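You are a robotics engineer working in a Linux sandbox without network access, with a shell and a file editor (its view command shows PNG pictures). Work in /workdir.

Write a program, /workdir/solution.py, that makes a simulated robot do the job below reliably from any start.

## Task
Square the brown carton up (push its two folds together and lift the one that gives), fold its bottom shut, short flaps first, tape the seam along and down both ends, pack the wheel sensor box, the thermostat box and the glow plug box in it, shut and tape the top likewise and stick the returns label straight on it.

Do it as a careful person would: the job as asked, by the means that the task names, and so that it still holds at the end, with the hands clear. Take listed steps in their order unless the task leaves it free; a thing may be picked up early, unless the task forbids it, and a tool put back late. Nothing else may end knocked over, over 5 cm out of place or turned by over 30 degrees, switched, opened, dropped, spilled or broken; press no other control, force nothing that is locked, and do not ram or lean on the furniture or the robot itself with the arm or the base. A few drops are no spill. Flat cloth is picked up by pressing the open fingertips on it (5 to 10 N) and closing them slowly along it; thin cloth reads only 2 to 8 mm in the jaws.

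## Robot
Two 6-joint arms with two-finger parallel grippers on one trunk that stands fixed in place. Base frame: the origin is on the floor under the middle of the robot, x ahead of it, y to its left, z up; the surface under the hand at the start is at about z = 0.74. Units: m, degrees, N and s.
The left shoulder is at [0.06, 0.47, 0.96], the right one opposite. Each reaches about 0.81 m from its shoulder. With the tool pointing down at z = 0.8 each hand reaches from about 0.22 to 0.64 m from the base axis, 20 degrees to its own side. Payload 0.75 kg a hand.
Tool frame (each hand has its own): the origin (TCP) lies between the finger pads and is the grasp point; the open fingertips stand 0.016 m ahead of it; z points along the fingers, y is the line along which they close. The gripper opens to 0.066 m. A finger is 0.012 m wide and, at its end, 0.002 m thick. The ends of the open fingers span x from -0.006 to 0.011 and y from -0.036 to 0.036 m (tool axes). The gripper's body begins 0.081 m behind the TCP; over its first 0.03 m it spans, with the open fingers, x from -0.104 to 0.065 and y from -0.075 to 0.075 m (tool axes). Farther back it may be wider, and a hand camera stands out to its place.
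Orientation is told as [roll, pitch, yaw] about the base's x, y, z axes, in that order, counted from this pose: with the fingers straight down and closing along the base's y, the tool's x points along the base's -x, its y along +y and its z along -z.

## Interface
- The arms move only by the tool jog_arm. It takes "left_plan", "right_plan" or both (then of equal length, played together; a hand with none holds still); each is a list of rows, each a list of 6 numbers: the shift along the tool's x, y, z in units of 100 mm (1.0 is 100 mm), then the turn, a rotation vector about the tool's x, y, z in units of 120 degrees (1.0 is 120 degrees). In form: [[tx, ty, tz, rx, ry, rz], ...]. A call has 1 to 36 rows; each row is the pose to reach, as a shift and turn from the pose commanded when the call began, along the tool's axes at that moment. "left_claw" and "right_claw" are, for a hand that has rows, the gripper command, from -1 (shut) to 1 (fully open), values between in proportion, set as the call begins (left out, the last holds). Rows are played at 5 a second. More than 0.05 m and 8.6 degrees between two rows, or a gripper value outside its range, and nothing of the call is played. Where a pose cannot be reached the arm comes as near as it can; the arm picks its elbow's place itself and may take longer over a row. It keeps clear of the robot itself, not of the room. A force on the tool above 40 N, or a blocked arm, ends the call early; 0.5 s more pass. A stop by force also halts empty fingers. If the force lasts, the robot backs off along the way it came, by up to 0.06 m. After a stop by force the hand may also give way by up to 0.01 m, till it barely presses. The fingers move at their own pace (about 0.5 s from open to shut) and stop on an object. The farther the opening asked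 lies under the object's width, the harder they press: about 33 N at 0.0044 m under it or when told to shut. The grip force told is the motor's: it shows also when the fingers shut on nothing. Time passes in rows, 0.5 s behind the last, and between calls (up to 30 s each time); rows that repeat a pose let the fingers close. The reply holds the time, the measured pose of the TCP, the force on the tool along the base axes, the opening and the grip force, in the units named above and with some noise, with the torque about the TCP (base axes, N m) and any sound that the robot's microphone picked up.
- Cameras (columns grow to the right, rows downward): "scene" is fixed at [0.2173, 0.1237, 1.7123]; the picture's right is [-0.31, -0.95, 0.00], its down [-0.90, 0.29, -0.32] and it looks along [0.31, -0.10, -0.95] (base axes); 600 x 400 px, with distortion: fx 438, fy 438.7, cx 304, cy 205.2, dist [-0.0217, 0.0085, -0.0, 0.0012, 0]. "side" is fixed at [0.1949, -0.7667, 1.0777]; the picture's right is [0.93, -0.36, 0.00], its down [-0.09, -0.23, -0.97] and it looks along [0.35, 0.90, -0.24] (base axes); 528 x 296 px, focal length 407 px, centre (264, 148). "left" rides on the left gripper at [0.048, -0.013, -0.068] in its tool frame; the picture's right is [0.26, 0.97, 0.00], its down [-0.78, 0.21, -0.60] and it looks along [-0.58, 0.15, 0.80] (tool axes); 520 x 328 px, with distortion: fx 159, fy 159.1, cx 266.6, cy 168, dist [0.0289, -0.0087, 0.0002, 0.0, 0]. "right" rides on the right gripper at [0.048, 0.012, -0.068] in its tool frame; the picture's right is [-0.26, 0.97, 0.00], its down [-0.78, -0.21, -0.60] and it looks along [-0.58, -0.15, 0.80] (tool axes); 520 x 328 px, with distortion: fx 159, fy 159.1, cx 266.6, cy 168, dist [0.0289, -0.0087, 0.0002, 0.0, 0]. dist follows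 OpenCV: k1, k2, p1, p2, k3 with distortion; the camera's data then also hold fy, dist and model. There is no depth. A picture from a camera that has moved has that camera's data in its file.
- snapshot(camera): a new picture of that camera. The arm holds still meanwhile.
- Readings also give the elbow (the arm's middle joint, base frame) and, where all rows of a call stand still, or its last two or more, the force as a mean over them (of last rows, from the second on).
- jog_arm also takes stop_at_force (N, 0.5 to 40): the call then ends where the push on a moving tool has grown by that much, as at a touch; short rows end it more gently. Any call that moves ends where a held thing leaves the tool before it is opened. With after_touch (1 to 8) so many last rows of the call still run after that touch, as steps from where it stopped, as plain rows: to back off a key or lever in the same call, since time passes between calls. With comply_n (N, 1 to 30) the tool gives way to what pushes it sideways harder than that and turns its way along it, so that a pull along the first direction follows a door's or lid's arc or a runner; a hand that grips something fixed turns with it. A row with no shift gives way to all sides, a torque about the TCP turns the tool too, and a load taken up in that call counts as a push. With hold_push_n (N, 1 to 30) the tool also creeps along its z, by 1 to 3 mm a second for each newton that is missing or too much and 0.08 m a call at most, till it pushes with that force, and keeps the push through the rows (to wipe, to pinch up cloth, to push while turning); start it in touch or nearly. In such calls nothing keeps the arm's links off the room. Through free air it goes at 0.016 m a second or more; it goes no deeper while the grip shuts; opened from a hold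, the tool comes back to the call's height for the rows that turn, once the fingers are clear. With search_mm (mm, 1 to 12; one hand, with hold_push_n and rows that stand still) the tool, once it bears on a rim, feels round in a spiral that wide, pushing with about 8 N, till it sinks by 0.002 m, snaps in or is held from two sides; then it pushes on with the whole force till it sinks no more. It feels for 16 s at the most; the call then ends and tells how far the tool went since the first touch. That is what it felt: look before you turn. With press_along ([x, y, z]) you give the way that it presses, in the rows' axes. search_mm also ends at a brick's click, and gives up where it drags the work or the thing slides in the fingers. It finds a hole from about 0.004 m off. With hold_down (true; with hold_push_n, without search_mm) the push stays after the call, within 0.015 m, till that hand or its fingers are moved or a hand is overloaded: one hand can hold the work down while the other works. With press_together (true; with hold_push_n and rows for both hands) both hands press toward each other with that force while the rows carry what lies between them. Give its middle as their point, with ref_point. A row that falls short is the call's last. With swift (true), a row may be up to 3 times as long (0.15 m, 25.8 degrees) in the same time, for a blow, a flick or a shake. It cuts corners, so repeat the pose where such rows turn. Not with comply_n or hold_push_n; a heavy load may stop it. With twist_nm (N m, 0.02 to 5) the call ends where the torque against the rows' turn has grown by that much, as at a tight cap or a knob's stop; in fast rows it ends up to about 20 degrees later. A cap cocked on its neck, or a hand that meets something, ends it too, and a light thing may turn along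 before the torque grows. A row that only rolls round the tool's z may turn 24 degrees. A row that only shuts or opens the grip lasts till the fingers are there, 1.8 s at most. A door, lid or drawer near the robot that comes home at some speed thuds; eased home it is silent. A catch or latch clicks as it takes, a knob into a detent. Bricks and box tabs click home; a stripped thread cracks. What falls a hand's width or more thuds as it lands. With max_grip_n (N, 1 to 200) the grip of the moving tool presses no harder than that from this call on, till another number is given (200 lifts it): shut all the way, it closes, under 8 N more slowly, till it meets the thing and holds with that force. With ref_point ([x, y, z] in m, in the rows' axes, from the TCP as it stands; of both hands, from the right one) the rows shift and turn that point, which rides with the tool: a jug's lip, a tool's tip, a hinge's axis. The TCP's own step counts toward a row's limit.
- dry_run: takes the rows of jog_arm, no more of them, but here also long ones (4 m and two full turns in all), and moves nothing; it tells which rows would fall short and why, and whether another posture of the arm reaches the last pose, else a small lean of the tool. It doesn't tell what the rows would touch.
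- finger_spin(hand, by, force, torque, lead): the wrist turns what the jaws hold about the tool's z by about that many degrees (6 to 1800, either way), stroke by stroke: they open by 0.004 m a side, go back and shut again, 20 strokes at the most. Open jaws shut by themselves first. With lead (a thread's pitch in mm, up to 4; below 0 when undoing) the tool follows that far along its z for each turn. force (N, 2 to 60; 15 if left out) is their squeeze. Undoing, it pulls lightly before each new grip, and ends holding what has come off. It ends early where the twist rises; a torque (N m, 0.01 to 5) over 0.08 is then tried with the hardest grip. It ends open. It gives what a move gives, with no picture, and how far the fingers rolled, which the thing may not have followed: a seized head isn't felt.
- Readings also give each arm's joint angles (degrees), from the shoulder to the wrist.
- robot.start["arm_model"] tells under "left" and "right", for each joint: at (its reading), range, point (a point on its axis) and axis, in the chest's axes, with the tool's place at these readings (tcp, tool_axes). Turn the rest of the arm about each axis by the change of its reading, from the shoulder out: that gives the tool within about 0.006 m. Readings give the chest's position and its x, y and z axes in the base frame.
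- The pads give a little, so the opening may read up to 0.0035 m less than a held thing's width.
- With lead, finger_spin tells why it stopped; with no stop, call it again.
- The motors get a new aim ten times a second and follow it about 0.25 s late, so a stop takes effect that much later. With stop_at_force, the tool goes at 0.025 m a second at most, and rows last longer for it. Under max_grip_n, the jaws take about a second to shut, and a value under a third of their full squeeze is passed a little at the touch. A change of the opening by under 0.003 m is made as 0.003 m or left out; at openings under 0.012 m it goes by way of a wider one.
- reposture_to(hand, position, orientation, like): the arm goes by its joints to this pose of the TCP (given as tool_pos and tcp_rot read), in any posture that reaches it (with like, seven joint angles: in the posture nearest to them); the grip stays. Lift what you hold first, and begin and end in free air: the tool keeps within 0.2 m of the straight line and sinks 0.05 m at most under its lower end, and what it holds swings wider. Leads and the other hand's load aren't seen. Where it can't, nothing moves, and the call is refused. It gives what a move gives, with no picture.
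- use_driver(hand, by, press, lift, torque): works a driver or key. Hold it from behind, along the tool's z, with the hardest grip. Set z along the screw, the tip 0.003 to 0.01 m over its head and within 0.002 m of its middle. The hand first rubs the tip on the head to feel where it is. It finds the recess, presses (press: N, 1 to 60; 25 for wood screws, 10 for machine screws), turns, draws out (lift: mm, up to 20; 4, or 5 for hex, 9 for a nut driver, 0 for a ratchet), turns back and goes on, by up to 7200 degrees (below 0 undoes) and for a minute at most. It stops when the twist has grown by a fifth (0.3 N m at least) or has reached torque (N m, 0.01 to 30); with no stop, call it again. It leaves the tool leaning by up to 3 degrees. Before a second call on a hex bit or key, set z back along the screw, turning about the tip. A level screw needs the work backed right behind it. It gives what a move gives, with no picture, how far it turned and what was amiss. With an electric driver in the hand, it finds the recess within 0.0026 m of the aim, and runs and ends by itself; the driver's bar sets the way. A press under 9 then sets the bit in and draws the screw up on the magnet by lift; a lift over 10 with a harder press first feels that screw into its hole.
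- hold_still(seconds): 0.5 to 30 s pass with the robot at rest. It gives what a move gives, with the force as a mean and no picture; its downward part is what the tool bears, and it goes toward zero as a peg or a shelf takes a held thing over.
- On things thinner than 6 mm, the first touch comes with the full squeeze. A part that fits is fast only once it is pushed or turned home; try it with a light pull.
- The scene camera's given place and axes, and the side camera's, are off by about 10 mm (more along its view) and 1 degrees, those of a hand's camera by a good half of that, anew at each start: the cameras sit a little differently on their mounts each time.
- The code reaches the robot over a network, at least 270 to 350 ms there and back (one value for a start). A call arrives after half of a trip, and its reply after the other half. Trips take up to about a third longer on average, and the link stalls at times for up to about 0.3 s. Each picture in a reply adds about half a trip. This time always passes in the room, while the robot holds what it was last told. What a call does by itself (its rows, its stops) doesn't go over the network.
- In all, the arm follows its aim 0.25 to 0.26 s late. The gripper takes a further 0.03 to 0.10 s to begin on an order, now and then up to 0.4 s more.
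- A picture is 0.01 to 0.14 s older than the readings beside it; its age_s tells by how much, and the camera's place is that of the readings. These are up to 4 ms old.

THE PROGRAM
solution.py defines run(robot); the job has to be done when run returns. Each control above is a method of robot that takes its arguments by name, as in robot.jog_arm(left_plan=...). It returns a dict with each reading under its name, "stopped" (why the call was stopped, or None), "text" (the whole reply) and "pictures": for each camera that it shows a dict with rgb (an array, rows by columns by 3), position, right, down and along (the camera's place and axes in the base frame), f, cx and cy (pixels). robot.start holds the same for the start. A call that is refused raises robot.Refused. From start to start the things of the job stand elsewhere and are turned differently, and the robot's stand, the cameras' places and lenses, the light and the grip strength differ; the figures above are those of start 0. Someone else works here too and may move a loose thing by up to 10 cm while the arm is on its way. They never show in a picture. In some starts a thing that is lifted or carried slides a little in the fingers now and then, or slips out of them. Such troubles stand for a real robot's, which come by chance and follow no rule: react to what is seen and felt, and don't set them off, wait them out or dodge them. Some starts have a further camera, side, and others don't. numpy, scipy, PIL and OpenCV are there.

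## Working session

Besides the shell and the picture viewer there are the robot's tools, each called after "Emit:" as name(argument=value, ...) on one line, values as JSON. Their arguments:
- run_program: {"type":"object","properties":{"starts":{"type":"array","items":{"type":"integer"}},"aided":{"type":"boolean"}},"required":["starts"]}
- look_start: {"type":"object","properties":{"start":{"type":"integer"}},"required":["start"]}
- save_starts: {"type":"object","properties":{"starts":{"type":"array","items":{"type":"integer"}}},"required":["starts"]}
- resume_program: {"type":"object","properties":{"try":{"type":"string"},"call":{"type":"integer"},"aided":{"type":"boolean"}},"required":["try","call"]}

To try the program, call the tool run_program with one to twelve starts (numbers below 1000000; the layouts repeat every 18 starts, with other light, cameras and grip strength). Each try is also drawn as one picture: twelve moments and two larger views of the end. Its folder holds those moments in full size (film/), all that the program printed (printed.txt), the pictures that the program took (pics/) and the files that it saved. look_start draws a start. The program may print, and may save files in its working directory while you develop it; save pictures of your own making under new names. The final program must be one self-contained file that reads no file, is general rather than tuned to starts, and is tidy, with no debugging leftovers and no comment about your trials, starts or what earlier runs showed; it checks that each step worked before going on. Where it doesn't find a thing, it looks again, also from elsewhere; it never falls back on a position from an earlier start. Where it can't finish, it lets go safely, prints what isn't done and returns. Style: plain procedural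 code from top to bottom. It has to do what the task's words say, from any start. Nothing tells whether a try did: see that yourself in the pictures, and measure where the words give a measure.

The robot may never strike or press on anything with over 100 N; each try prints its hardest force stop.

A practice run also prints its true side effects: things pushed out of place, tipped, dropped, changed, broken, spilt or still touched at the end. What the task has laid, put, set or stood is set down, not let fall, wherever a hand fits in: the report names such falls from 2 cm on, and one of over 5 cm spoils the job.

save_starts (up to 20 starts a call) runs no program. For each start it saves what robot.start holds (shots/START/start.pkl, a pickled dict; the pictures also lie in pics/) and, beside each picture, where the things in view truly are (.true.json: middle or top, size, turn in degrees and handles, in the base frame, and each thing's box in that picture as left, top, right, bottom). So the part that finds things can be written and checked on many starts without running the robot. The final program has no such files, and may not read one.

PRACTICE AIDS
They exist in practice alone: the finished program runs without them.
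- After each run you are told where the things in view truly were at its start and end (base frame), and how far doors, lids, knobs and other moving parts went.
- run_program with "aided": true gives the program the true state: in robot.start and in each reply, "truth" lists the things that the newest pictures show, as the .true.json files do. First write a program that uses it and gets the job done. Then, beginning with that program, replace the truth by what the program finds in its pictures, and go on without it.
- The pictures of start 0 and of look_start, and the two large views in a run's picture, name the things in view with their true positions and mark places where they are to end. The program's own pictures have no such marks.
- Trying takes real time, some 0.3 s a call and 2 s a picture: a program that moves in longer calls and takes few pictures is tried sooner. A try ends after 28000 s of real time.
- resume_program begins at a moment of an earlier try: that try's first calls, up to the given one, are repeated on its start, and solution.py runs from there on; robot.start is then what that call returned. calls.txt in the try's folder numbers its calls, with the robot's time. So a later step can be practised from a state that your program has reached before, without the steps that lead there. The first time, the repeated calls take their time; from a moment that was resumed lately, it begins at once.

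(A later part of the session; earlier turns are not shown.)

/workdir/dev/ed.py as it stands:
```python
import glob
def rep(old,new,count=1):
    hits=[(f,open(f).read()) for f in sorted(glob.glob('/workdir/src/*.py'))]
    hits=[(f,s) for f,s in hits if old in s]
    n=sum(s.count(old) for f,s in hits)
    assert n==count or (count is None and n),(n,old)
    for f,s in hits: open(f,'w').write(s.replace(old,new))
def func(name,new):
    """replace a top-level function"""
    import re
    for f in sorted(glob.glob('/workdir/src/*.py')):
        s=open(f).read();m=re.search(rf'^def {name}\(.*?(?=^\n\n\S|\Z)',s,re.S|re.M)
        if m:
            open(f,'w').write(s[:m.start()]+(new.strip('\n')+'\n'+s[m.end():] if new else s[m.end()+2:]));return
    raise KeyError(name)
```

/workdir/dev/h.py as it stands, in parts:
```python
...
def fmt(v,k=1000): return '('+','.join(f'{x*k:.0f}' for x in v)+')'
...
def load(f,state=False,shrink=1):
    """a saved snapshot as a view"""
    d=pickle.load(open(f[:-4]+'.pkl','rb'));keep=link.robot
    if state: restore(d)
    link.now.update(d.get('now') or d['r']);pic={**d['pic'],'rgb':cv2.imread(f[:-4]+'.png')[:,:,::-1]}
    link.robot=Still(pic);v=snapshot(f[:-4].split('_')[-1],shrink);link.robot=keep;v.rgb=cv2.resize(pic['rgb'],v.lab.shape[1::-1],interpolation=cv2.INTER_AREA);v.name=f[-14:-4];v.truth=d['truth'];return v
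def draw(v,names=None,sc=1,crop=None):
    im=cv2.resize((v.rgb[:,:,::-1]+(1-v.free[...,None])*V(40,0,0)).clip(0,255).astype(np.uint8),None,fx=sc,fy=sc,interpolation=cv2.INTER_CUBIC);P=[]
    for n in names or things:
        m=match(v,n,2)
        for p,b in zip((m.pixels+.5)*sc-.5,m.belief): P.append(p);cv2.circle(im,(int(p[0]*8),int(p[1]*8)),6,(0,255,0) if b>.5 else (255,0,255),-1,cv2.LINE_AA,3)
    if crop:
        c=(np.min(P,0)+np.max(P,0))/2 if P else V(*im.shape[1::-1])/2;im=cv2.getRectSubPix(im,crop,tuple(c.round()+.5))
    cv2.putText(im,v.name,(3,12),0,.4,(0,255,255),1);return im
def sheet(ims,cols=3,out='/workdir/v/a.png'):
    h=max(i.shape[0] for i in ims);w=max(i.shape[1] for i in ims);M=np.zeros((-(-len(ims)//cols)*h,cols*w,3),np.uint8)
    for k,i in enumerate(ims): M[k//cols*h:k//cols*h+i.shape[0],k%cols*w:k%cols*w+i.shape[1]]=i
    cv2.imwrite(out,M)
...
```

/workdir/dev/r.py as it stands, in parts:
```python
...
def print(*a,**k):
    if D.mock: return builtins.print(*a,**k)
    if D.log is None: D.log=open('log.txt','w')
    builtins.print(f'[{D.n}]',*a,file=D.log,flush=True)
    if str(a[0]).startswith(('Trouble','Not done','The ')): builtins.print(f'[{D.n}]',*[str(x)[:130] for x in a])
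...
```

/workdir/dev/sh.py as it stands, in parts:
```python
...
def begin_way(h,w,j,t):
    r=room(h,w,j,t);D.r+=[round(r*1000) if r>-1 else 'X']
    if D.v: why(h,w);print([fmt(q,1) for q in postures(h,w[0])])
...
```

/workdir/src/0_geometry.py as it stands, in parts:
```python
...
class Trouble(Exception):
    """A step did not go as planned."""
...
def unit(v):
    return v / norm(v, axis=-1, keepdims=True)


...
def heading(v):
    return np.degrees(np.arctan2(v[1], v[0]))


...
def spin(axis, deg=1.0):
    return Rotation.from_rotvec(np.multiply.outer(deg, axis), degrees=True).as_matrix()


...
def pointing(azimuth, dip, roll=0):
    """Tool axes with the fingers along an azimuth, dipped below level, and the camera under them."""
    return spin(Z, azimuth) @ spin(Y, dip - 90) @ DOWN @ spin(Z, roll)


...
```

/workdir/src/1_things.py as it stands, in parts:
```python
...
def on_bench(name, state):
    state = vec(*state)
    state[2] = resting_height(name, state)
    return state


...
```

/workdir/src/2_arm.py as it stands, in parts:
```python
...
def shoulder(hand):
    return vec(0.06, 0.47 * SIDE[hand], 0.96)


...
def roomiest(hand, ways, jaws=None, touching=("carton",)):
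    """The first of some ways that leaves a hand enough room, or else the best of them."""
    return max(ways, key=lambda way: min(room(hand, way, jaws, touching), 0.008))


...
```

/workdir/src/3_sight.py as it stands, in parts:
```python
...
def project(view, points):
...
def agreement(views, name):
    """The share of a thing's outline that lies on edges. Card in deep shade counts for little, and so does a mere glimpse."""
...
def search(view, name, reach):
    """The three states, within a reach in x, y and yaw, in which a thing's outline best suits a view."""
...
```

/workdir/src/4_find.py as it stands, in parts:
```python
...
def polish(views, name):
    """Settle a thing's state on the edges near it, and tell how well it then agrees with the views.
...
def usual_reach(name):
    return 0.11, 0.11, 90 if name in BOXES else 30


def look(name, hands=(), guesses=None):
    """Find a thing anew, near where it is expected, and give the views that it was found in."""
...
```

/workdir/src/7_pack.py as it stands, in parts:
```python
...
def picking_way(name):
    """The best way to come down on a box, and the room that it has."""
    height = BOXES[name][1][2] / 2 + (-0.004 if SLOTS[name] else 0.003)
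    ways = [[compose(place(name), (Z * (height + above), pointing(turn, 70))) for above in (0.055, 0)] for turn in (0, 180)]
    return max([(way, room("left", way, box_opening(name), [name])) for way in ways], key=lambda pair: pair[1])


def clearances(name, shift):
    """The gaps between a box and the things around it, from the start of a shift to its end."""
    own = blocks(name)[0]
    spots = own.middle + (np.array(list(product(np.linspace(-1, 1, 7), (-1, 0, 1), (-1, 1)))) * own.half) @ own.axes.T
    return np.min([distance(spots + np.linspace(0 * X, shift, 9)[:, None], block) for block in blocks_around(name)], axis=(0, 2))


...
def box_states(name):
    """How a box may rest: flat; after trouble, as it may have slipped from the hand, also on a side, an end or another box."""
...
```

View /workdir/v/a.png

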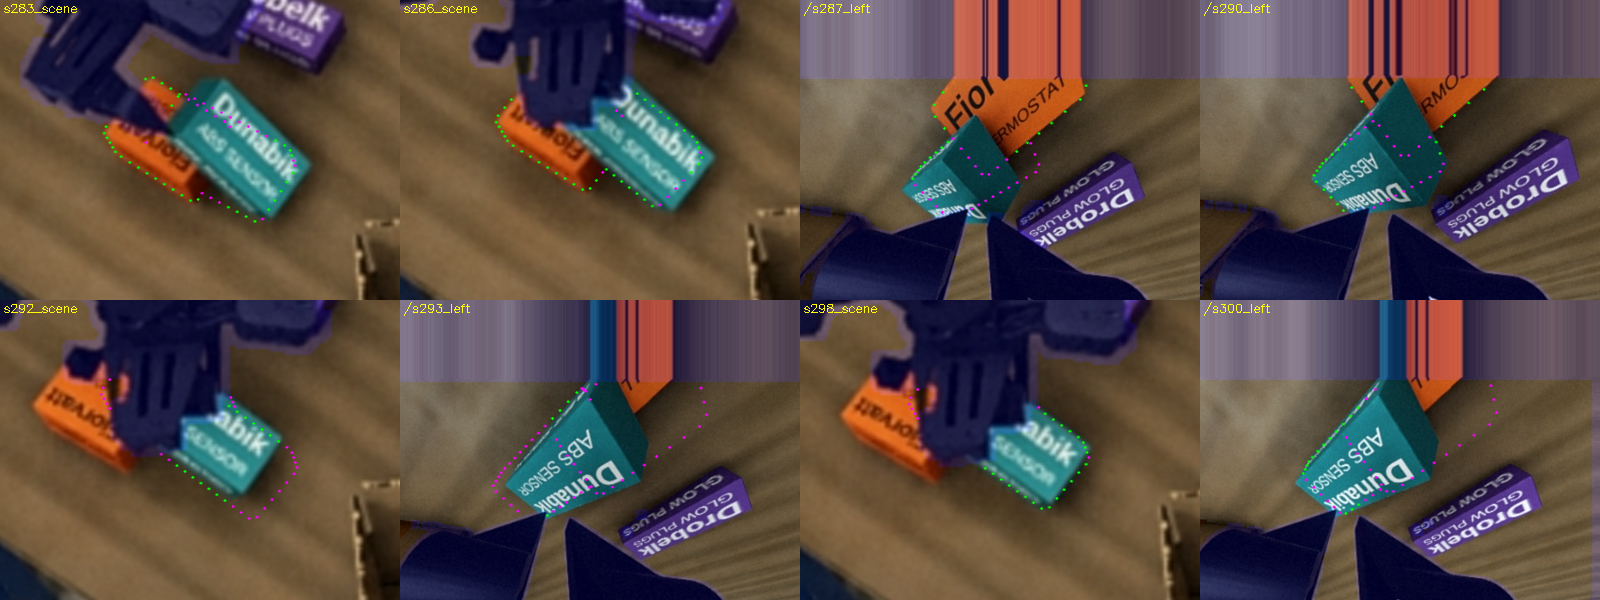

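```bash
cd /workdir && python3 - <<'E'
exec(open('/workdir/dev/h.py').read())
name='wheel sensor box'
for ns in ('283_scene','286_scene 287_left','289_scene 290_left','292_scene 293_left','298_scene'):
    vs=[load(f'runs/156_start606/s{n}.png',True) for n in ns.split()]
    job.failures=2;t=[t for t in vs[0].truth if t['name']==name][0];s=things[name].state
    print(ns,fmt(t['centre']),t['tilt'],t['yaw'])
    out=[]
    for g in box_states(name):
        s[:]=g;best=(0,g)
        for st in [g]+search(vs[0],name,usual_reach(name)):
            s[:]=st;sc=polish(vs,name)
            if sc>best[0]: best=(sc,s.copy(),clearances(name,0*X)[0])
        out.append((best,g))
    for b,g in sorted(out,key=lambda o:-o[0][0])[:5]: print('   %.2f'%b[0],fmt(b[1][:3]),fmt(b[1][3:],1),'from',fmt(g[3:5],1),'gap %.0f'%(b[2]*1000))
E
```

```text
283_scene (466,252,787) 47 -90.0
   0.73 (473,262,769) (-27,-5,81) from (-25,0) gap -6
   0.72 (470,259,777) (1,-35,88) from (0,-25) gap -8
   0.70 (475,267,758) (0,0,84) from (0,0) gap -4
   0.69 (471,261,772) (-39,-3,78) from (-45,0) gap -9
   0.63 (473,262,772) (44,-3,78) from (45,0) gap -14
286_scene 287_left (468,246,783) 38 -91.0
   0.67 (471,247,779) (-4,-34,88) from (0,-25) gap 0
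   0.60 (476,251,758) (0,0,81) from (0,0) gap -4
   0.52 (474,252,770) (-26,-1,78) from (-25,0) gap -4
   0.52 (469,248,785) (-1,0,87) from (1,0) gap -14
   0.45 (468,246,778) (-4,22,83) from (0,25) gap -5
289_scene 290_left (468,245,783) 38 -91.0
   0.78 (470,248,781) (0,-37,89) from (0,-25) gap 3
   0.59 (473,252,758) (0,0,87) from (0,0) gap -4
   0.50 (470,248,773) (-5,20,84) from (0,25) gap -8
   0.47 (475,252,769) (23,-4,87) from (25,0) gap -14
   0.46 (474,252,770) (-26,-2,80) from (-25,0) gap -4
292_scene 293_left (443,264,777) 27 -87.0
   0.77 (445,267,777) (0,-27,93) from (0,-25) gap -12
   0.59 (449,273,758) (0,0,87) from (0,0) gap -4
   0.56 (448,270,768) (-22,-3,90) from (-25,0) gap -14
   0.53 (448,270,775) (46,-6,93) from (45,0) gap -9
   0.52 (449,271,766) (22,-7,91) from (25,0) gap -16
298_scene (443,264,777) 27 -87.0
   0.70 (449,275,758) (0,0,88) from (0,0) gap -4
   0.67 (445,266,777) (-0,-26,93) from (0,-25) gap -13
   0.67 (448,271,768) (-26,-2,85) from (-25,0) gap -14
   0.64 (444,265,775) (-4,22,84) from (0,25) gap -7
   0.62 (447,271,771) (44,-4,87) from (45,0) gap -11
```

```bash
cd /workdir && python3 - <<'E'
import sys
sys.path.insert(0,'/workdir/dev')
from ed import rep,func
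func('freeing_stroke','''
def freeing_stroke(name):
    """The shortest drag that brings a box to where the hand has reach and room to take it."""
    state, now, flat = things[name].state, things[name].state.copy(), box_states(name)[0]
    for far, turn in product((0.03, 0.06, 0.09, 0.13, 0.18), range(0, 360, 30)):
        shift = spin(Z, state[YAW] + turn) @ X * far
        clear = clearances(name, shift)
        state[:] = flat + np.r_[shift, 0, 0, 0]
        good = clear.min() > min(clear[0] - 0.001, 0.005) and state[0] > min(now[0], 0.37) and picking_way(name)[1] > 0.008
        state[:] = now
        if good:
            return now[:3] + Z * BOXES[name][1][2] / 2 - unit(shift) * 0.006, shift, 0
    raise Trouble(f"there is no way to get at the {name}")
''')
func('box_states','''
def box_states(name):
    """How a box may rest: flat; after trouble, as it may have slipped from the hand, also on a side, an end or another box."""
    state, rests = things[name].state, [(0, 0, 0)]
    if job.failures:
        rests += [(0, 90, 0), (0, 0, 90), (0.028, 1, 0), (0.04, 1, 0), (0, 35, 0), (0, -35, 0), (0, 0, 30), (0, 0, -30)]
    return [on_bench(name, [*state[:2], 0, *tilt, state[YAW]]) + np.r_[Z * raised, 0, 0, 0] for raised, *tilt in rests]


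def look_closely(name):
    """See how a box rests, from high enough to clear two boxes."""
    spot = vec(*things[name].state[:2], BENCH)
    axes = pointing(heading(spot - shoulder("left")), 80)
    ways = [[(spot + Z * height + axes[:, 0] * back, axes)] for height, back in product((0.15, 0.23), (0.02, 0.08))]
    begin_way("left", roomiest("left", ways, 0.066, ()), 0.066, ())
    look(name, ["left"], box_states(name))
''')
rep('''    """Take a box off the bench, after tipping it flat or dragging it free if need be."""
''','''    """Take a box off the bench, after tipping it flat or dragging it free if need be."""
    if job.failures:
        look_closely(name)
''')
E
```

```text
(no output)
```

Emit:
resume_program(try="154_start606", call=263, aided=true)

```text
start 606: the program ran to its end; ended at 1495 s after 246 calls; force stops 0; side effects: returns sensor is still touched; picture: runs/157_start606/film.png
truly, at the start (base frame, m): brown carton middle [0.48, 0.065, 0.742], turned -90.0 degrees; wheel sensor box middle [0.428, 0.38, 0.758], turned -163.0 degrees; brown carton inside top [0.435, 0.065, 0.828], turned -90.0 degrees; thermostat box middle [0.455, 0.254, 0.76], turned 81.0 degrees; glow plug box middle [0.575, 0.259, 0.754], turned -76.0 degrees; returns label middle [0.405, -0.33, 0.815], turned -90.0 degrees; brown carton back bottom flap middle [0.386, -0.105, 0.752], turned to 0.0 degrees (shut 90.0, open 0.0); brown carton left bottom flap middle [0.39, 0.1, 0.749], turned to 0.0 degrees (shut 90.0, open 0.0); brown carton left wall middle [0.48, 0.1, 0.749], turned to 2.0 degrees (shut 90.0, open 0.0); brown carton front bottom flap middle [0.386, 0.065, 0.742], turned to 0.0 degrees (shut 90.0, open 0.0); brown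 carton back wall middle [0.48, -0.105, 0.752], turned to 178.0 degrees (shut 90.0, open 0.0); brown carton left top flap middle [0.57, 0.1, 0.749], turned to 0.0 degrees (shut 90.0, open 0.0); brown carton front top flap middle [0.574, 0.065, 0.742], turned to 0.0 degrees (shut 90.0, open 0.0); label feeder middle [0.431, -0.33, 0.777], turned -90.0 degrees; brown carton back top flap middle [0.574, -0.105, 0.752], turned to 0.0 degrees (shut 90.0, open 0.0); brown carton right top flap middle [0.57, -0.14, 0.745], turned to -0.0 degrees (shut 90.0, open 0.0)
truly, at the end (base frame, m): brown carton middle [0.499, 0.002, 0.792], turned -53.0 degrees; wheel sensor box middle [0.522, 0.444, 0.834], turned 134.0 degrees; brown carton inside top [0.43, -0.05, 0.748], turned -53.0 degrees; thermostat box middle [0.43, 0.329, 0.76], turned 83.0 degrees; glow plug box middle [0.575, 0.318, 0.754], turned -89.0 degrees; returns label middle [0.405, -0.33, 0.815], turned -90.0 degrees; label feeder middle [0.431, -0.33, 0.777], turned -90.0 degrees; brown carton back top flap middle [0.365, -0.107, 0.886], turned to 1.2 degrees (shut 90.0, open 0.0); brown carton left top flap middle [0.357, 0.044, 0.882], turned to 0.1 degrees (shut 90.0, open 0.0); brown carton left wall middle [0.357, 0.044, 0.792], turned to 87.8 degrees (shut 90.0, open 0.0); brown carton right top flap middle [0.506, -0.15, 0.882], turned to -0.1 degrees (shut 90.0, open 0.0); brown carton back wall middle [0.364, -0.108, 0.792], turned to 92.2 degrees (shut 90.0, open 0.0); brown carton front top flap middle [0.498, 0.002, 0.886], turned to 0.7 degrees (shut 90.0, open 0.0)
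truly, parts that move: brown carton back bottom flap turns from 90 (shut) to 0 (open) degrees: 0 at the start, 0 to 90.2 on the way, 90.2 at the end; brown carton left bottom flap turns from 90 (shut) to 0 (open) degrees: 0 at the start, 0 to 89.9 on the way, 89.9 at the end; brown carton left wall turns from 90 (shut) to 0 (open) degrees: 2 at the start, 2 to 87.8 on the way, 87.8 at the end; brown carton front bottom flap turns from 90 (shut) to 0 (open) degrees: 0 at the start, 0 to 90.1 on the way, 90.1 at the end; brown carton back wall turns from 90 (shut) to 0 (open) degrees: 178 at the start, 92.2 to 178 on the way, 92.2 at the end; brown carton left top flap turns from 90 (shut) to 0 (open) degrees: 0 at the start, 0 to 0.1 on the way, 0.1 at the end; brown carton front top flap turns from 90 (shut) to 0 (open) degrees: 0 at the start, 0 to 0.7 on the way, 0.7 at the end; brown carton back top flap turns from 90 (shut) to 0 (open) degrees: 0 at the start, 0 to 1.2 on the way, 1.2 at the end
[282] The box is dropped 0 thermostat box (-39,-8,-0)
[307] The box is taken 1
[310] The box is dropped 1 glow plug box (66,18,0)
[341] The box is taken 1
[344] The box is dropped 2 thermostat box (-36,41,0)
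[356] Trouble while x: the wheel sensor box is not seen where it should be.
[371] Trouble while x: the wheel sensor box is not seen where it should be.
[385] The box is taken 3
[388] The box is dropped 3 glow plug box (-65,2,-0)
[399] The box is taken 1
[402] The box is dropped 4 thermostat box (15,31,0)
[428] The box is taken 1
[433] The box is dropped 5 glow plug box (36,-27,0)
[460] The box is taken 1
[465] The box is dropped 6 thermostat box (31,-27,0)
[478] The box is taken 1
[481] The box is dropped 7 glow plug box (-59,28,0)
[509] The box is taken 1
```

```bash
cd /workdir && cat > dev/pl.sh <<'E'
#!/bin/bash
grep -E "look (wheel|thermo|glow)|The box|Trouble|in hand|stopped|heard|drag:[0-9]+ l|tip_flat:[0-9]+ l" /workdir/runs/$1*/log.txt | sed 's/ box//; s/wheel sensor/W/; s/thermostat/T/; s/glow plug/G/; s/true-est//; s/look //; s/  */ /g' | cut -c1-120
E
chmod +x dev/pl.sh; dev/pl.sh 157
```

```text
[265] W s 0.72 (429,383,758) 17 | (-1,-3,0) yaw 0 tilt 0 est tilt 0,0 1s
[269] W sl 0.82 (428,384,758) 17 | (-0,-4,0) yaw -0 tilt 0 est tilt 0,0 1s
[270] . take_box:99>drag:73 lF=(-1,0,-5) o=14.8
[272] W sl 0.87 (454,406,758) 17 | (-1,-3,0) yaw -1 tilt 0 est tilt 0,0 1s
[276] W sl 0.79 (453,406,758) 17 | (-0,-3,0) yaw -1 tilt 0 est tilt 0,0 1s
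[282] The is dropped 0 T box (-39,-8,-0)
[283] W s 0.76 (469,248,758) 84 | (-7,-10,23) yaw 5 tilt 33 est tilt 0,0 9s
[286] W sl 0.90 (464,241,780) 89 | (-2,-3,1) yaw 0 tilt 33 est tilt 0,-32 9s
[290] W sl 0.90 (464,241,779) 89 | (-2,-3,2) yaw 0 tilt 33 est tilt 1,-32 1s
[291] . take_box:99>drag:73 lF=(-1,0,-5) o=14.9
[293] W sl 0.90 (445,246,777) 93 | (-1,-3,1) yaw 0 tilt 28 est tilt 0,-27 9s
[293] T l 0.78 (438,328,760) 88 | (-0,-3,0) yaw -0 tilt 0 est tilt 0,0 1s
[296] W sl 0.89 (445,246,776) 93 | (-1,-3,2) yaw 0 tilt 28 est tilt 1,-27 1s
[297] . take_box:99>drag:73 lF=(-0,-1,-5) o=14.9
[299] W sl 0.90 (418,248,776) 81 | (-2,-3,1) yaw -0 tilt 25 est tilt -0,-26 9s
[299] T l 0.82 (431,333,760) 81 | (-1,-3,0) yaw -0 tilt 0 est tilt 0,0 1s
[303] W ls 0.86 (418,248,776) 81 | (-2,-3,1) yaw -0 tilt 25 est tilt -0,-26 7s
[307] in hand W (-0,1,0) (-0,1,-0) (-2,-2,1) yaw -0 tilt 25 est tilt -180,21
[307] The is taken 1
[310] The is dropped 1 G box (66,18,0)
[311] W s 0.78 (620,239,758) 99 | (-9,-9,17) yaw 12 tilt 23 est tilt 0,0 9s
[314] W sl 0.89 (612,234,773) 111 | (-1,-4,2) yaw 0 tilt 23 est tilt 2,-23 9s
[318] W sl 0.87 (612,235,773) 111 | (-1,-5,2) yaw 0 tilt 23 est tilt 1,-23 1s
[319] . take_box:99>drag:73 lF=(0,-0,-4) o=14.9
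[321] W sl 0.88 (613,236,774) 110 | (-2,-4,1) yaw 0 tilt 23 est tilt 1,-23 9s
[324] W sl 0.87 (612,236,773) 110 | (-1,-4,2) yaw 0 tilt 23 est tilt 1,-22 1s
[325] . take_box:99>drag:73 lF=(-1,-0,-5) o=14.9
[327] W sl 0.88 (598,234,773) 105 | (-2,-4,2) yaw -0 tilt 22 est tilt 1,-23 10s
[330] W sl 0.88 (597,234,773) 105 | (-1,-4,2) yaw -0 tilt 22 est tilt 0,-22 1s
[330] G s 0.74 (575,319,754) -88 | (-1,-2,0) yaw -0 tilt 0 est tilt 0,0 1s
[331] . take_box:99>drag:73 lF=(0,-0,-6) o=14.9
[333] W sl 0.89 (580,234,773) 99 | (-2,-5,1) yaw -0 tilt 22 est tilt 1,-22 9s
[337] W sl 0.87 (579,233,772) 99 | (-1,-4,2) yaw 0 tilt 22 est tilt -0,-22 9s
[341] in hand W (-0,1,1) (0,-2,0) (-1,-4,3) yaw -0 tilt 22 est tilt -179,19
[341] The is taken 1
[344] The is dropped 2 T box (-36,41,0)
[345] W s 0.79 (372,314,783) 47 | (-1,-3,0) yaw 2 tilt 34 est tilt -10,-30 9s
[345] G s 0.85 (569,323,754) -93 | (-2,-3,0) yaw 0 tilt 0 est tilt 0,0 1s
[348] W sl 0.86 (373,313,783) 48 | (-2,-2,0) yaw 1 tilt 34 est tilt -33,-17 10s
[353] W sl FAIL (373,313,783) 48 | (-2,-2,0) yaw 1 tilt 34 est tilt -33,-17 10s
[353] W ls FAIL (373,313,783) 48 | (-2,-2,0) yaw 1 tilt 34 est tilt -33,-17 8s
[356] Trouble while x: the W is not seen where it should be.
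[358] W s 0.79 (373,315,782) 47 | (-2,-4,1) yaw 2 tilt 34 est tilt -7,-30 9s
[363] W sl 0.86 (373,313,783) 48 | (-2,-2,0) yaw 1 tilt 34 est tilt -33,-16 10s
[368] W sl FAIL (373,313,783) 48 | (-2,-2,0) yaw 1 tilt 34 est tilt -33,-16 10s
[368] W ls FAIL (373,313,783) 48 | (-2,-2,0) yaw 1 tilt 34 est tilt -33,-16 8s
[371] Trouble while x: the W is not seen where it should be.
[373] W s 0.79 (373,315,782) 47 | (-2,-4,1) yaw 2 tilt 34 est tilt -7,-31 9s
[378] W sl 0.86 (372,316,779) 49 | (-1,-5,4) yaw -0 tilt 34 est tilt -12,-20 10s
[381] W sl 0.71 (370,315,781) 49 | (1,-4,2) yaw -0 tilt 34 est tilt -4,-20 10s
[385] in hand W (-0,-1,-1) (-0,2,0) (-0,-3,-0) yaw 3 tilt 29 est tilt -180,22
[385] The is taken 3
[388] The is dropped 3 G box (-65,2,-0)
[389] W s 0.82 (589,400,776) 20 | (-1,-4,1) yaw 2 tilt 27 est tilt -29,8 8s
[392] W sl 0.90 (589,401,774) 22 | (-1,-5,3) yaw -0 tilt 27 est tilt -25,12 9s
[395] W sl 0.85 (588,400,777) 22 | (-0,-4,0) yaw -0 tilt 27 est tilt -31,12 9s
[399] in hand W (-0,0,1) (0,-2,0) (-0,-5,1) yaw 1 tilt 27 est tilt 180,-22
[399] The is taken 1
[402] The is dropped 4 T box (15,31,0)
[403] W s 0.79 (373,356,766) 92 | (-0,-3,0) yaw -0 tilt 90 est tilt 90,0 10s
[406] W sl 0.90 (374,356,766) 92 | (-1,-3,0) yaw -0 tilt 90 est tilt 90,0 10s
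[410] W ls 0.85 (373,356,766) 92 | (0,-3,0) yaw 0 tilt 90 est tilt 90,0 8s
[413] W ls 0.85 (373,356,766) 92 | (0,-3,0) yaw 0 tilt 90 est tilt 90,0 1s
[414] . take_box:97>tip_flat:81 lF=(2,-1,3) o=52.0
[416] . take_box:97>tip_flat:84 lF=(-8,0,1) o=35.5
[417] . take_box:97>tip_flat:87 lF=(-11,1,2) o=52.4
[419] W sl 0.78 (410,455,758) 89 | (-1,-3,0) yaw -1 tilt 0 est tilt 0,0 10s
[424] W sl 0.83 (409,455,758) 88 | (0,-3,0) yaw -0 tilt 0 est tilt 0,0 10s
[428] in hand W (1,1,3) (0,0,0) (0,-3,3) yaw 0 tilt 0 est tilt 180,-20
[428] The is taken 1
[433] The is dropped 5 G box (36,-27,0)
[434] W s 0.84 (514,304,770) -94 | (0,-3,0) yaw -1 tilt 37 est tilt 33,-0 9s
[439] W sl 0.90 (515,305,769) -95 | (-1,-4,1) yaw -0 tilt 37 est tilt 36,-1 9s
[443] W sl 0.90 (515,305,768) -95 | (-1,-4,2) yaw -0 tilt 37 est tilt 36,-0 1s
[444] . take_box:99>drag:73 lF=(-1,0,-4) o=14.6
[446] W sl 0.87 (519,270,758) -90 | (-0,-4,0) yaw 0 tilt 0 est tilt 0,0 9s
[446] G l 0.77 (571,321,754) -93 | (1,-2,0) yaw 0 tilt 0 est tilt 0,0 1s
[449] W sl 0.85 (520,270,758) -90 | (-1,-4,0) yaw 0 tilt 0 est tilt 0,0 1s
[450] . take_box:99>drag:73 lF=(-0,-1,-5) o=14.6
[452] W sl 0.85 (520,236,758) -90 | (-1,-4,0) yaw -1 tilt 0 est tilt 0,0 9s
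[452] G l 0.78 (576,321,754) -89 | (-1,-3,0) yaw -1 tilt 0 est tilt 0,0 1s
[456] W sl 0.82 (521,236,758) -91 | (-2,-4,0) yaw -0 tilt 0 est tilt 0,0 9s
[460] in hand W (1,1,2) (-0,1,0) (-2,-4,2) yaw -0 tilt 0 est tilt -180,-19
[460] The is taken 1
[465] The is dropped 6 T box (31,-27,0)
[466] W s 0.68 (470,374,758) 71 | (-10,-21,40) yaw -2 tilt 0 est tilt 0,0 8s
[471] W sl 0.89 (461,357,797) 69 | (-1,-4,1) yaw -0 tilt 0 est tilt 0,0 9s
[474] W sl 0.85 (460,357,797) 69 | (-0,-4,1) yaw 0 tilt 0 est tilt -1,0 8s
[478] in hand W (-0,0,0) (0,1,-0) (-0,-4,2) yaw 0 tilt 0 est tilt 180,-19
[478] The is taken 1
[481] The is dropped 7 G box (-59,28,0)
[482] W s 0.80 (624,407,766) -43 | (-1,-4,0) yaw 0 tilt 90 est tilt 90,0 8s
[485] W sl 0.88 (623,408,766) -42 | (0,-5,0) yaw -1 tilt 90 est tilt 90,0 9s
[489] W sl 0.84 (623,408,766) -43 | (0,-5,0) yaw -0 tilt 90 est tilt 90,0 9s
[492] W sl 0.85 (623,408,766) -43 | (-0,-5,0) yaw -0 tilt 90 est tilt 90,0 1s
[493] . take_box:97>tip_flat:81 lF=(2,0,4) o=51.8
[495] . take_box:97>tip_flat:84 lF=(2,2,7) o=35.5
[496] . take_box:97>tip_flat:87 lF=(5,-1,-6) o=52.4
[498] W ls 0.81 (521,446,758) -47 | (0,-3,0) yaw -0 tilt 0 est tilt 0,0 7s
[505] W sl 0.85 (521,447,758) -47 | (0,-4,0) yaw -0 tilt 0 est tilt 0,0 9s
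[509] in hand W (0,1,2) (-0,1,0) (-1,-5,2) yaw 0 tilt 0 est tilt -180,-19
[509] The is taken 1
```

```bash
cd /workdir && python3 - <<'E'
import sys
sys.path.insert(0,'/workdir/dev')
from ed import rep,func
func('box_states','''
def box_states(name):
    """How a box may rest: flat; after trouble, as it may have slipped from the hand, also on a side, an end or another box."""
    def resting(*tilt):
        return on_bench(name, [*state[:3], *tilt, state[YAW]])

    state = things[name].state
    if not job.failures:
        return [resting(0, 0)]
    tilts = (0, 0), (90, 0), (0, 90), (35, 0), (-35, 0), (0, 30), (0, -30)
    stacked = [resting(1, 0) + np.r_[Z * height, 0, 0, 0] for height in (0.028, 0.04)]
    return [resting(*tilt) for tilt in tilts] + stacked + [state.copy()]
''')
E
```

```text
(no output)
```

Emit:
resume_program(try="154_start607", call=322, aided=true)

```text
start 607: the program ran to its end; ended at 1177 s after 111 calls; force stops 0; side effects: thermostat box was let fall 3 cm into its place; picture: runs/158_start607/film.png
truly, at the start (base frame, m): brown carton middle [0.48, 0.065, 0.742], turned -90.0 degrees; wheel sensor box middle [0.371, 0.366, 0.758], turned -170.0 degrees; brown carton inside top [0.435, 0.065, 0.828], turned -90.0 degrees; thermostat box middle [0.494, 0.252, 0.76], turned -161.0 degrees; glow plug box middle [0.635, 0.346, 0.754], turned -85.0 degrees; returns label middle [0.405, -0.33, 0.815], turned -90.0 degrees; brown carton back bottom flap middle [0.386, -0.105, 0.752], turned to 0.0 degrees (shut 90.0, open 0.0); brown carton right bottom flap middle [0.39, -0.14, 0.745], turned to -0.0 degrees (shut 90.0, open 0.0); brown carton front bottom flap middle [0.386, 0.065, 0.742], turned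 to 0.0 degrees (shut 90.0, open 0.0); brown carton back wall middle [0.48, -0.105, 0.752], turned to 178.0 degrees (shut 90.0, open 0.0); brown carton left bottom flap middle [0.39, 0.1, 0.749], turned to 0.0 degrees (shut 90.0, open 0.0); brown carton left wall middle [0.48, 0.1, 0.749], turned to 2.0 degrees (shut 90.0, open 0.0); brown carton left top flap middle [0.57, 0.1, 0.749], turned to 0.0 degrees (shut 90.0, open 0.0); brown carton back top flap middle [0.574, -0.105, 0.752], turned to 0.0 degrees (shut 90.0, open 0.0); brown carton front top flap middle [0.574, 0.065, 0.742], turned to 0.0 degrees (shut 90.0, open 0.0); label feeder middle [0.431, -0.33, 0.777], turned -90.0 degrees
truly, at the end (base frame, m): brown carton middle [0.496, 0.002, 0.792], turned -52.0 degrees; wheel sensor box middle [0.395, -0.071, 0.765], turned 125.0 degrees; brown carton inside top [0.428, -0.051, 0.748], turned -52.0 degrees; thermostat box middle [0.666, 0.245, 0.777], turned 168.0 degrees; glow plug box middle [0.619, 0.302, 0.754], turned -88.0 degrees; returns label middle [0.405, -0.33, 0.815], turned -90.0 degrees; brown carton front top flap middle [0.496, 0.002, 0.886], turned to 1.0 degrees (shut 90.0, open 0.0); label feeder middle [0.431, -0.33, 0.777], turned -90.0 degrees; brown carton left top flap middle [0.355, 0.043, 0.882], turned to 0.0 degrees (shut 90.0, open 0.0); brown carton left wall middle [0.355, 0.043, 0.792], turned to 87.8 degrees (shut 90.0, open 0.0); brown carton front bottom flap middle [0.462, -0.024, 0.742], turned to 90.2 degrees (shut 90.0, open 0.0); brown carton left bottom flap middle [0.383, 0.01, 0.746], turned to 89.9 degrees (shut 90.0, open 0.0); carton leaflet middle [0.849, -0.04, 0.873], turned -90.0 degrees; brown carton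 back top flap middle [0.363, -0.109, 0.886], turned to 0.4 degrees (shut 90.0, open 0.0); brown carton right bottom flap middle [0.477, -0.116, 0.746], turned to 89.9 degrees (shut 90.0, open 0.0); brown carton back bottom flap middle [0.397, -0.082, 0.742], turned to 90.2 degrees (shut 90.0, open 0.0)
truly, parts that move: brown carton back bottom flap turns from 90 (shut) to 0 (open) degrees: 0 at the start, 0 to 90.3 on the way, 90.2 at the end; brown carton right bottom flap turns from 90 (shut) to 0 (open) degrees: -0 at the start, -0.7 to 146.3 on the way, 89.9 at the end; brown carton front bottom flap turns from 90 (shut) to 0 (open) degrees: 0 at the start, 0 to 90.3 on the way, 90.2 at the end; brown carton back wall turns from 90 (shut) to 0 (open) degrees: 178 at the start, 47.2 to 178 on the way, 92.2 at the end; brown carton left bottom flap turns from 90 (shut) to 0 (open) degrees: 0 at the start, -1.3 to 152.9 on the way, 89.9 at the end; brown carton left wall turns from 90 (shut) to 0 (open) degrees: 2 at the start, 2 to 132.8 on the way, 87.8 at the end; brown carton left top flap turns from 90 (shut) to 0 (open) degrees: 0 at the start, -0.3 to 1.4 on the way, 0 at the end; brown carton back top flap turns from 90 (shut) to 0 (open) degrees: 0 at the start, -3.5 to 1.6 on the way, 0.4 at the end
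[333] The box is dropped 0 glow plug box (-58,8,0)
[377] Trouble while x: the thermostat box is not seen where it should be.
[398] The box is taken 2
[401] The box is dropped 1 glow plug box (56,21,-0)
[408] Trouble while x: there is no way to get at the thermostat box.
[416] Trouble while x: there is no way to get at the thermostat box.
[424] Trouble while x: there is no way to get at the thermostat box.
[432] Trouble while x: there is no way to get at the thermostat box.
```

```bash
cd /workdir && dev/pl.sh 158 | head -48; python3 - <<'E'
exec(open('/workdir/dev/h.py').read())
ims=[]
fs_=sorted(glob.glob('runs/158_start607/s*.png'))
for f in fs_:
    n=int(os.path.basename(f)[1:4])
    if n in (373,374,375,376,404,405,406,407) :
        v=load(f,True)
        ims.append(draw(v,list(BOXES)[1:],3 if 'scene' in f else 1,(400,300)))
sheet(ims,4)
E
```

```text
[323] T s 0.84 (501,312,760) 0 | (-4,-2,0) yaw 1 tilt 0 est tilt 0,0 1s
[327] T sl 0.86 (501,313,760) 0 | (-4,-3,0) yaw 1 tilt 0 est tilt 0,0 1s
[333] The is dropped 0 G box (-58,8,0)
[334] T s 0.60 (650,414,778) 97 | (1,11,1) yaw -23 tilt 34 est tilt 0,90 9s
[337] T sl 0.87 (655,429,775) 74 | (-4,-4,3) yaw -0 tilt 34 est tilt 1,34 10s
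[341] T sl 0.84 (655,429,775) 74 | (-4,-4,3) yaw 0 tilt 34 est tilt 0,34 1s
[342] . take_box:104>drag:73 lF=(-1,-1,-5) o=14.5
[344] T sl 0.87 (654,425,775) 74 | (-4,-2,2) yaw 0 tilt 33 est tilt 1,33 10s
[347] T sl 0.84 (655,426,775) 74 | (-5,-3,2) yaw -0 tilt 33 est tilt 1,34 1s
[348] . take_box:104>drag:73 lF=(-2,-0,-5) o=14.5
[350] T sl 0.88 (653,422,775) 74 | (-4,-3,2) yaw -0 tilt 32 est tilt 1,32 10s
[353] T sl 0.85 (653,423,775) 75 | (-4,-4,2) yaw -1 tilt 32 est tilt 1,33 1s
[354] . take_box:104>drag:73 lF=(-2,-0,-6) o=14.5
[356] T sl 0.87 (650,411,774) 73 | (-4,-3,3) yaw -0 tilt 32 est tilt 0,31 10s
[356] G s 0.75 (632,334,754) -87 | (-4,-8,0) yaw 1 tilt 0 est tilt 0,0 1s
[359] T sl 0.85 (650,411,774) 74 | (-4,-3,3) yaw -1 tilt 32 est tilt 1,31 1s
[360] . take_box:104>drag:73 lF=(-1,0,-5) o=14.5
[362] T sl 0.88 (646,400,774) 71 | (-5,-3,2) yaw 1 tilt 31 est tilt -0,31 10s
[362] G s 0.77 (627,321,754) -87 | (-4,-8,0) yaw -0 tilt 0 est tilt 0,0 1s
[365] T sl 0.86 (645,400,774) 72 | (-4,-3,2) yaw 0 tilt 31 est tilt 0,31 1s
[366] . take_box:104>drag:73 lF=(-2,0,-5) o=14.5
[368] T sl 0.87 (641,391,774) 70 | (-4,-3,2) yaw 1 tilt 29 est tilt -0,29 10s
[368] G s 0.81 (623,306,754) -88 | (-4,-4,0) yaw -0 tilt 0 est tilt 0,0 1s
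[371] T sl 0.86 (641,391,773) 71 | (-4,-3,3) yaw 0 tilt 29 est tilt -0,29 1s
[372] . take_box:104>drag:73 lF=(-1,0,-6) o=14.5
[374] T sl FAIL (630,450,773) 71 | (-1,-50,-13) yaw 8 tilt 0 est tilt -0,29 10s
[374] T ls FAIL (630,450,773) 71 | (-1,-50,-13) yaw 8 tilt 0 est tilt -0,29 8s
[377] Trouble while x: the T is not seen where it should be.
[379] T s 0.78 (633,401,778) 72 | (-4,-1,-17) yaw 7 tilt 0 est tilt 0,90 9s
[383] T sl 0.78 (631,402,763) 79 | (-2,-2,-3) yaw 0 tilt 0 est tilt 5,4 10s
[387] T sl 0.76 (633,403,757) 79 | (-4,-3,3) yaw -0 tilt 0 est tilt 4,-1 1s
[388] . take_box:104>drag:73 lF=(-2,0,-4) o=14.9
[390] T sl 0.78 (641,432,760) 77 | (-3,-2,0) yaw 2 tilt 0 est tilt 0,0 9s
[394] T sl 0.80 (642,432,760) 79 | (-4,-2,0) yaw 0 tilt 0 est tilt 0,0 10s
[398] in hand T (-0,1,3) (0,-0,0) (-5,-4,4) yaw 0 tilt 0 est tilt -180,-21
[398] The is taken 2
[401] The is dropped 1 G box (56,21,-0)
[402] T s 0.80 (672,247,777) -14 | (-6,-2,-0) yaw 2 tilt 33 est tilt -4,30 10s
[405] T sl 0.90 (672,248,775) -13 | (-6,-3,2) yaw 1 tilt 33 est tilt -1,33 10s
[408] Trouble while x: there is no way to get at the T.
[410] T s 0.84 (671,247,776) -13 | (-5,-2,1) yaw 1 tilt 33 est tilt -3,33 10s
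[413] T sl 0.90 (672,248,775) -13 | (-6,-3,2) yaw 1 tilt 33 est tilt -1,33 10s
[416] Trouble while x: there is no way to get at the T.
[418] T s 0.84 (671,247,776) -13 | (-5,-2,1) yaw 1 tilt 33 est tilt -4,33 9s
[421] T sl 0.90 (672,248,775) -13 | (-6,-3,2) yaw 1 tilt 33 est tilt -1,33 10s
[424] Trouble while x: there is no way to get at the T.
[426] T s 0.84 (671,247,776) -13 | (-5,-2,1) yaw 1 tilt 33 est tilt -3,33 9s
[429] T sl 0.90 (671,247,775) -13 | (-5,-2,2) yaw 1 tilt 33 est tilt -1,33 10s
```

View /workdir/v/a.png

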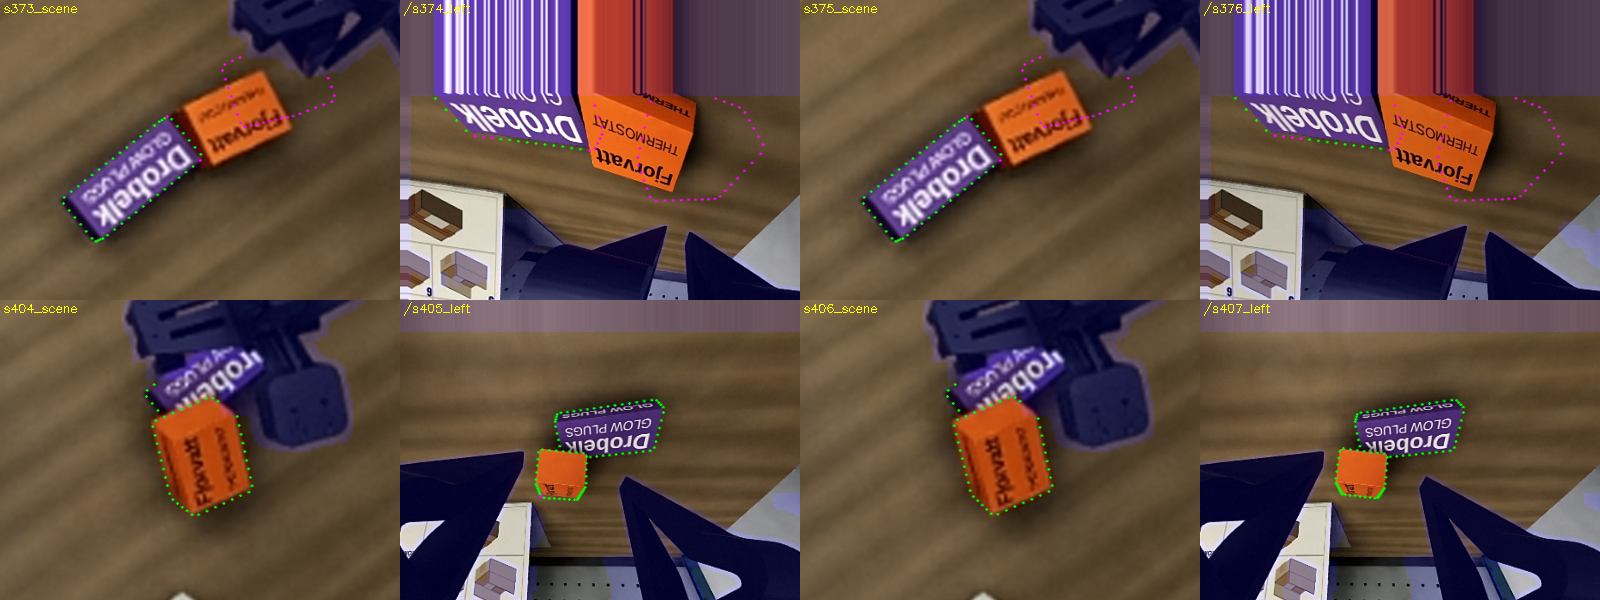

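```bash
cd /workdir && python3 - <<'E'
exec(open('/workdir/dev/h.py').read())
name='thermostat box'
for ns in ('373_scene 374_left','379_scene'):
    vs=[load(f'runs/158_start607/s{n}.png',True) for n in ns.split()]
    job.failures=2;t=[t for t in vs[0].truth if t['name']==name][0];s=things[name].state
    print(ns,fmt(t['centre']),t['tilt'],t['yaw'],s)
    for g in box_states(name)[:3]:
        s[:]=g
        for st in [g]+search(vs[0],name,usual_reach(name)):
            s[:]=st;sc=polish(vs,name)
            print('   %.2f'%sc,fmt(s[:3]),fmt(s[3:],1),'from',fmt(st[:3]),fmt(st[3:],1))
    s[:]=[.633,.403,.76,0,0,79];print(polish(vs,name),s,[agreement([v],name) for v in vs])
v=vs[0];c=project(v,s[None,:3])[0].astype(int)
cr=lambda im:cv2.resize(im[max(c[1]-45,0):c[1]+55,c[0]-70:c[0]+60],None,fx=4,fy=4,interpolation=0)
sheet([cr(v.rgb[:,:,::-1]),cr(np.uint8(np.dstack([v.shows['orange'],v.shows['orange'],1-v.free])*255))],2)
E
```

```text
373_scene 374_left (629,400,760) 0 -101.0 [ 0.6297  0.4503  0.7734 -0.0917 29.4853 70.6505]
   0.26 (639,443,720) (0,0,72) from (630,450,720) (0,0,71)
   0.41 (639,423,720) (0,0,80) from (637,430,720) (0,0,81)
   0.40 (638,431,720) (0,0,-10) from (637,430,720) (0,0,-9)
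   0.37 (638,428,720) (0,0,159) from (637,430,720) (0,0,161)
   0.20 (634,449,768) (90,0,72) from (630,450,768) (90,0,71)
   0.27 (641,410,768) (90,0,-10) from (637,409,768) (90,0,-9)
   0.44 (633,400,768) (90,0,61) from (637,402,768) (90,0,61)
   0.41 (632,401,768) (90,0,99) from (637,402,768) (90,0,101)
   0.17 (640,447,778) (0,90,71) from (630,450,778) (0,90,71)
   0.51 (633,400,778) (0,90,72) from (637,402,778) (0,90,71)
   0.40 (633,405,778) (0,90,147) from (637,402,778) (0,90,151)
   0.35 (633,406,778) (0,90,15) from (637,402,778) (0,90,11)
0.743316288776016 [ 0.6302  0.4039  0.76    0.      0.     78.7426] [np.float64(0.6565309105279918), np.float64(0.7219008044233377)]
379_scene (629,400,760) 0 -101.0 [ 0.6297  0.4503  0.7734 -0.0917 29.4853 70.6505]
   0.36 (639,445,720) (0,0,71) from (630,450,720) (0,0,71)
   0.58 (641,432,720) (0,0,80) from (637,430,720) (0,0,81)
   0.56 (632,433,720) (0,0,-9) from (637,430,720) (0,0,-9)
   0.48 (641,430,720) (0,0,162) from (637,430,720) (0,0,161)
   0.24 (635,450,768) (90,0,71) from (630,450,768) (90,0,71)
   0.40 (642,411,768) (90,0,-10) from (637,409,768) (90,0,-9)
   0.58 (632,400,768) (90,0,61) from (637,402,768) (90,0,61)
   0.53 (632,401,768) (90,0,99) from (637,402,768) (90,0,101)
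   0.23 (640,448,778) (0,90,71) from (630,450,778) (0,90,71)
   0.78 (633,401,778) (0,90,71) from (637,402,778) (0,90,71)
   0.59 (633,401,778) (0,90,147) from (637,402,778) (0,90,151)
   0.57 (633,400,778) (0,90,14) from (637,402,778) (0,90,11)
0.716164602641195 [ 0.6325  0.4031  0.76    0.      0.     76.4726] [np.float64(0.716164602641195)]
```

View /workdir/v/a.png

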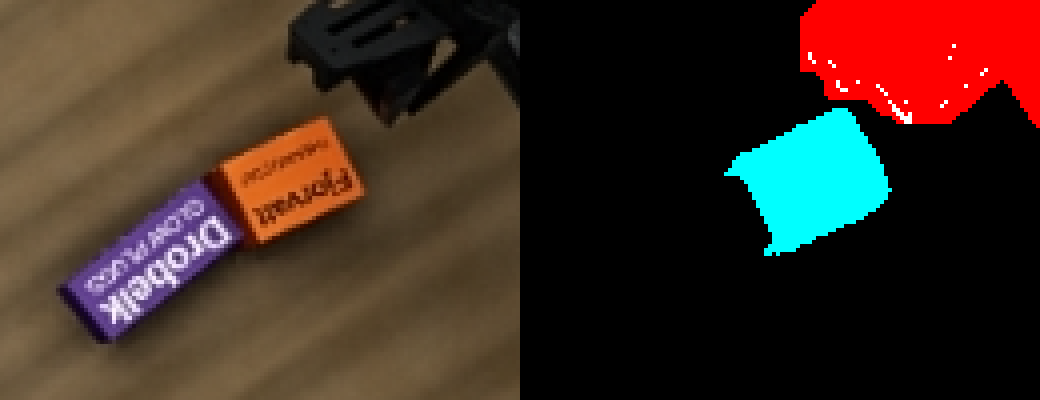

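```bash
cd /workdir && python3 - <<'E'
import sys
sys.path.insert(0,'/workdir/dev')
from ed import rep,func
rep('''        return on_bench(name, [*state[:3], *tilt, state[YAW]])

    state = things[name].state
    if not job''','''        return on_bench(name, [*state[:2], 0, *tilt, state[YAW]])

    state = things[name].state
    if not job''')
E
```

```text
(no output)
```

Emit:
resume_program(try="154_start607", call=322, aided=true)

```text
start 607: the program ran to its end; ended at 989 s after 57 calls; force stops 0; side effects: thermostat box was let fall 3 cm into its place; picture: runs/159_start607/film.png
truly, at the start (base frame, m): brown carton middle [0.48, 0.065, 0.742], turned -90.0 degrees; wheel sensor box middle [0.371, 0.366, 0.758], turned -170.0 degrees; brown carton inside top [0.435, 0.065, 0.828], turned -90.0 degrees; thermostat box middle [0.494, 0.252, 0.76], turned -161.0 degrees; glow plug box middle [0.635, 0.346, 0.754], turned -85.0 degrees; returns label middle [0.405, -0.33, 0.815], turned -90.0 degrees; brown carton back bottom flap middle [0.386, -0.105, 0.752], turned to 0.0 degrees (shut 90.0, open 0.0); brown carton right bottom flap middle [0.39, -0.14, 0.745], turned to -0.0 degrees (shut 90.0, open 0.0); brown carton front bottom flap middle [0.386, 0.065, 0.742], turned to 0.0 degrees (shut 90.0, open 0.0); brown carton back wall middle [0.48, -0.105, 0.752], turned to 178.0 degrees (shut 90.0, open 0.0); brown carton left bottom flap middle [0.39, 0.1, 0.749], turned to 0.0 degrees (shut 90.0, open 0.0); brown carton left wall middle [0.48, 0.1, 0.749], turned to 2.0 degrees (shut 90.0, open 0.0); brown carton left top flap middle [0.57, 0.1, 0.749], turned to 0.0 degrees (shut 90.0, open 0.0); brown carton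 back top flap middle [0.574, -0.105, 0.752], turned to 0.0 degrees (shut 90.0, open 0.0); brown carton front top flap middle [0.574, 0.065, 0.742], turned to 0.0 degrees (shut 90.0, open 0.0); label feeder middle [0.431, -0.33, 0.777], turned -90.0 degrees
truly, at the end (base frame, m): brown carton middle [0.496, 0.002, 0.792], turned -52.0 degrees; wheel sensor box middle [0.395, -0.071, 0.765], turned 125.0 degrees; brown carton inside top [0.428, -0.051, 0.748], turned -52.0 degrees; thermostat box middle [0.678, 0.285, 0.778], turned 164.0 degrees; glow plug box middle [0.633, 0.346, 0.754], turned -87.0 degrees; returns label middle [0.405, -0.33, 0.815], turned -90.0 degrees; brown carton front top flap middle [0.496, 0.002, 0.886], turned to 1.0 degrees (shut 90.0, open 0.0); label feeder middle [0.431, -0.33, 0.777], turned -90.0 degrees; brown carton left top flap middle [0.355, 0.043, 0.882], turned to 0.0 degrees (shut 90.0, open 0.0); brown carton left wall middle [0.355, 0.043, 0.792], turned to 87.8 degrees (shut 90.0, open 0.0); brown carton front bottom flap middle [0.462, -0.024, 0.742], turned to 90.2 degrees (shut 90.0, open 0.0); brown carton left bottom flap middle [0.383, 0.01, 0.746], turned to 89.9 degrees (shut 90.0, open 0.0); brown carton back top flap middle [0.363, -0.109, 0.886], turned to 0.4 degrees (shut 90.0, open 0.0); carton leaflet middle [0.849, -0.04, 0.873], turned -90.0 degrees; brown carton right top flap middle [0.504, -0.15, 0.882], turned to -0.2 degrees (shut 90.0, open 0.0); brown carton back wall middle [0.363, -0.109, 0.792], turned to 92.2 degrees (shut 90.0, open 0.0)
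truly, parts that move: brown carton back bottom flap turns from 90 (shut) to 0 (open) degrees: 0 at the start, 0 to 90.2 on the way, 90.2 at the end; brown carton right bottom flap turns from 90 (shut) to 0 (open) degrees: -0 at the start, -0 to 89.9 on the way, 89.9 at the end; brown carton front bottom flap turns from 90 (shut) to 0 (open) degrees: 0 at the start, 0 to 90.2 on the way, 90.2 at the end; brown carton back wall turns from 90 (shut) to 0 (open) degrees: 178 at the start, 92.2 to 178 on the way, 92.2 at the end; brown carton left bottom flap turns from 90 (shut) to 0 (open) degrees: 0 at the start, 0 to 89.9 on the way, 89.9 at the end; brown carton left wall turns from 90 (shut) to 0 (open) degrees: 2 at the start, 2 to 87.8 on the way, 87.8 at the end; brown carton left top flap turns from 90 (shut) to 0 (open) degrees: 0 at the start, 0 to 0 on the way, 0 at the end; brown carton back top flap turns from 90 (shut) to 0 (open) degrees: 0 at the start, 0 to 0.4 on the way, 0.4 at the end
[333] The box is dropped 0 glow plug box (-58,8,0)
[344] The box is taken 1
[347] The box is dropped 1 glow plug box (56,21,-0)
[354] Trouble while x: there is no way to get at the thermostat box.
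[362] Trouble while x: there is no way to get at the thermostat box.
[370] Trouble while x: there is no way to get at the thermostat box.
[378] Trouble while x: there is no way to get at the thermostat box.
```

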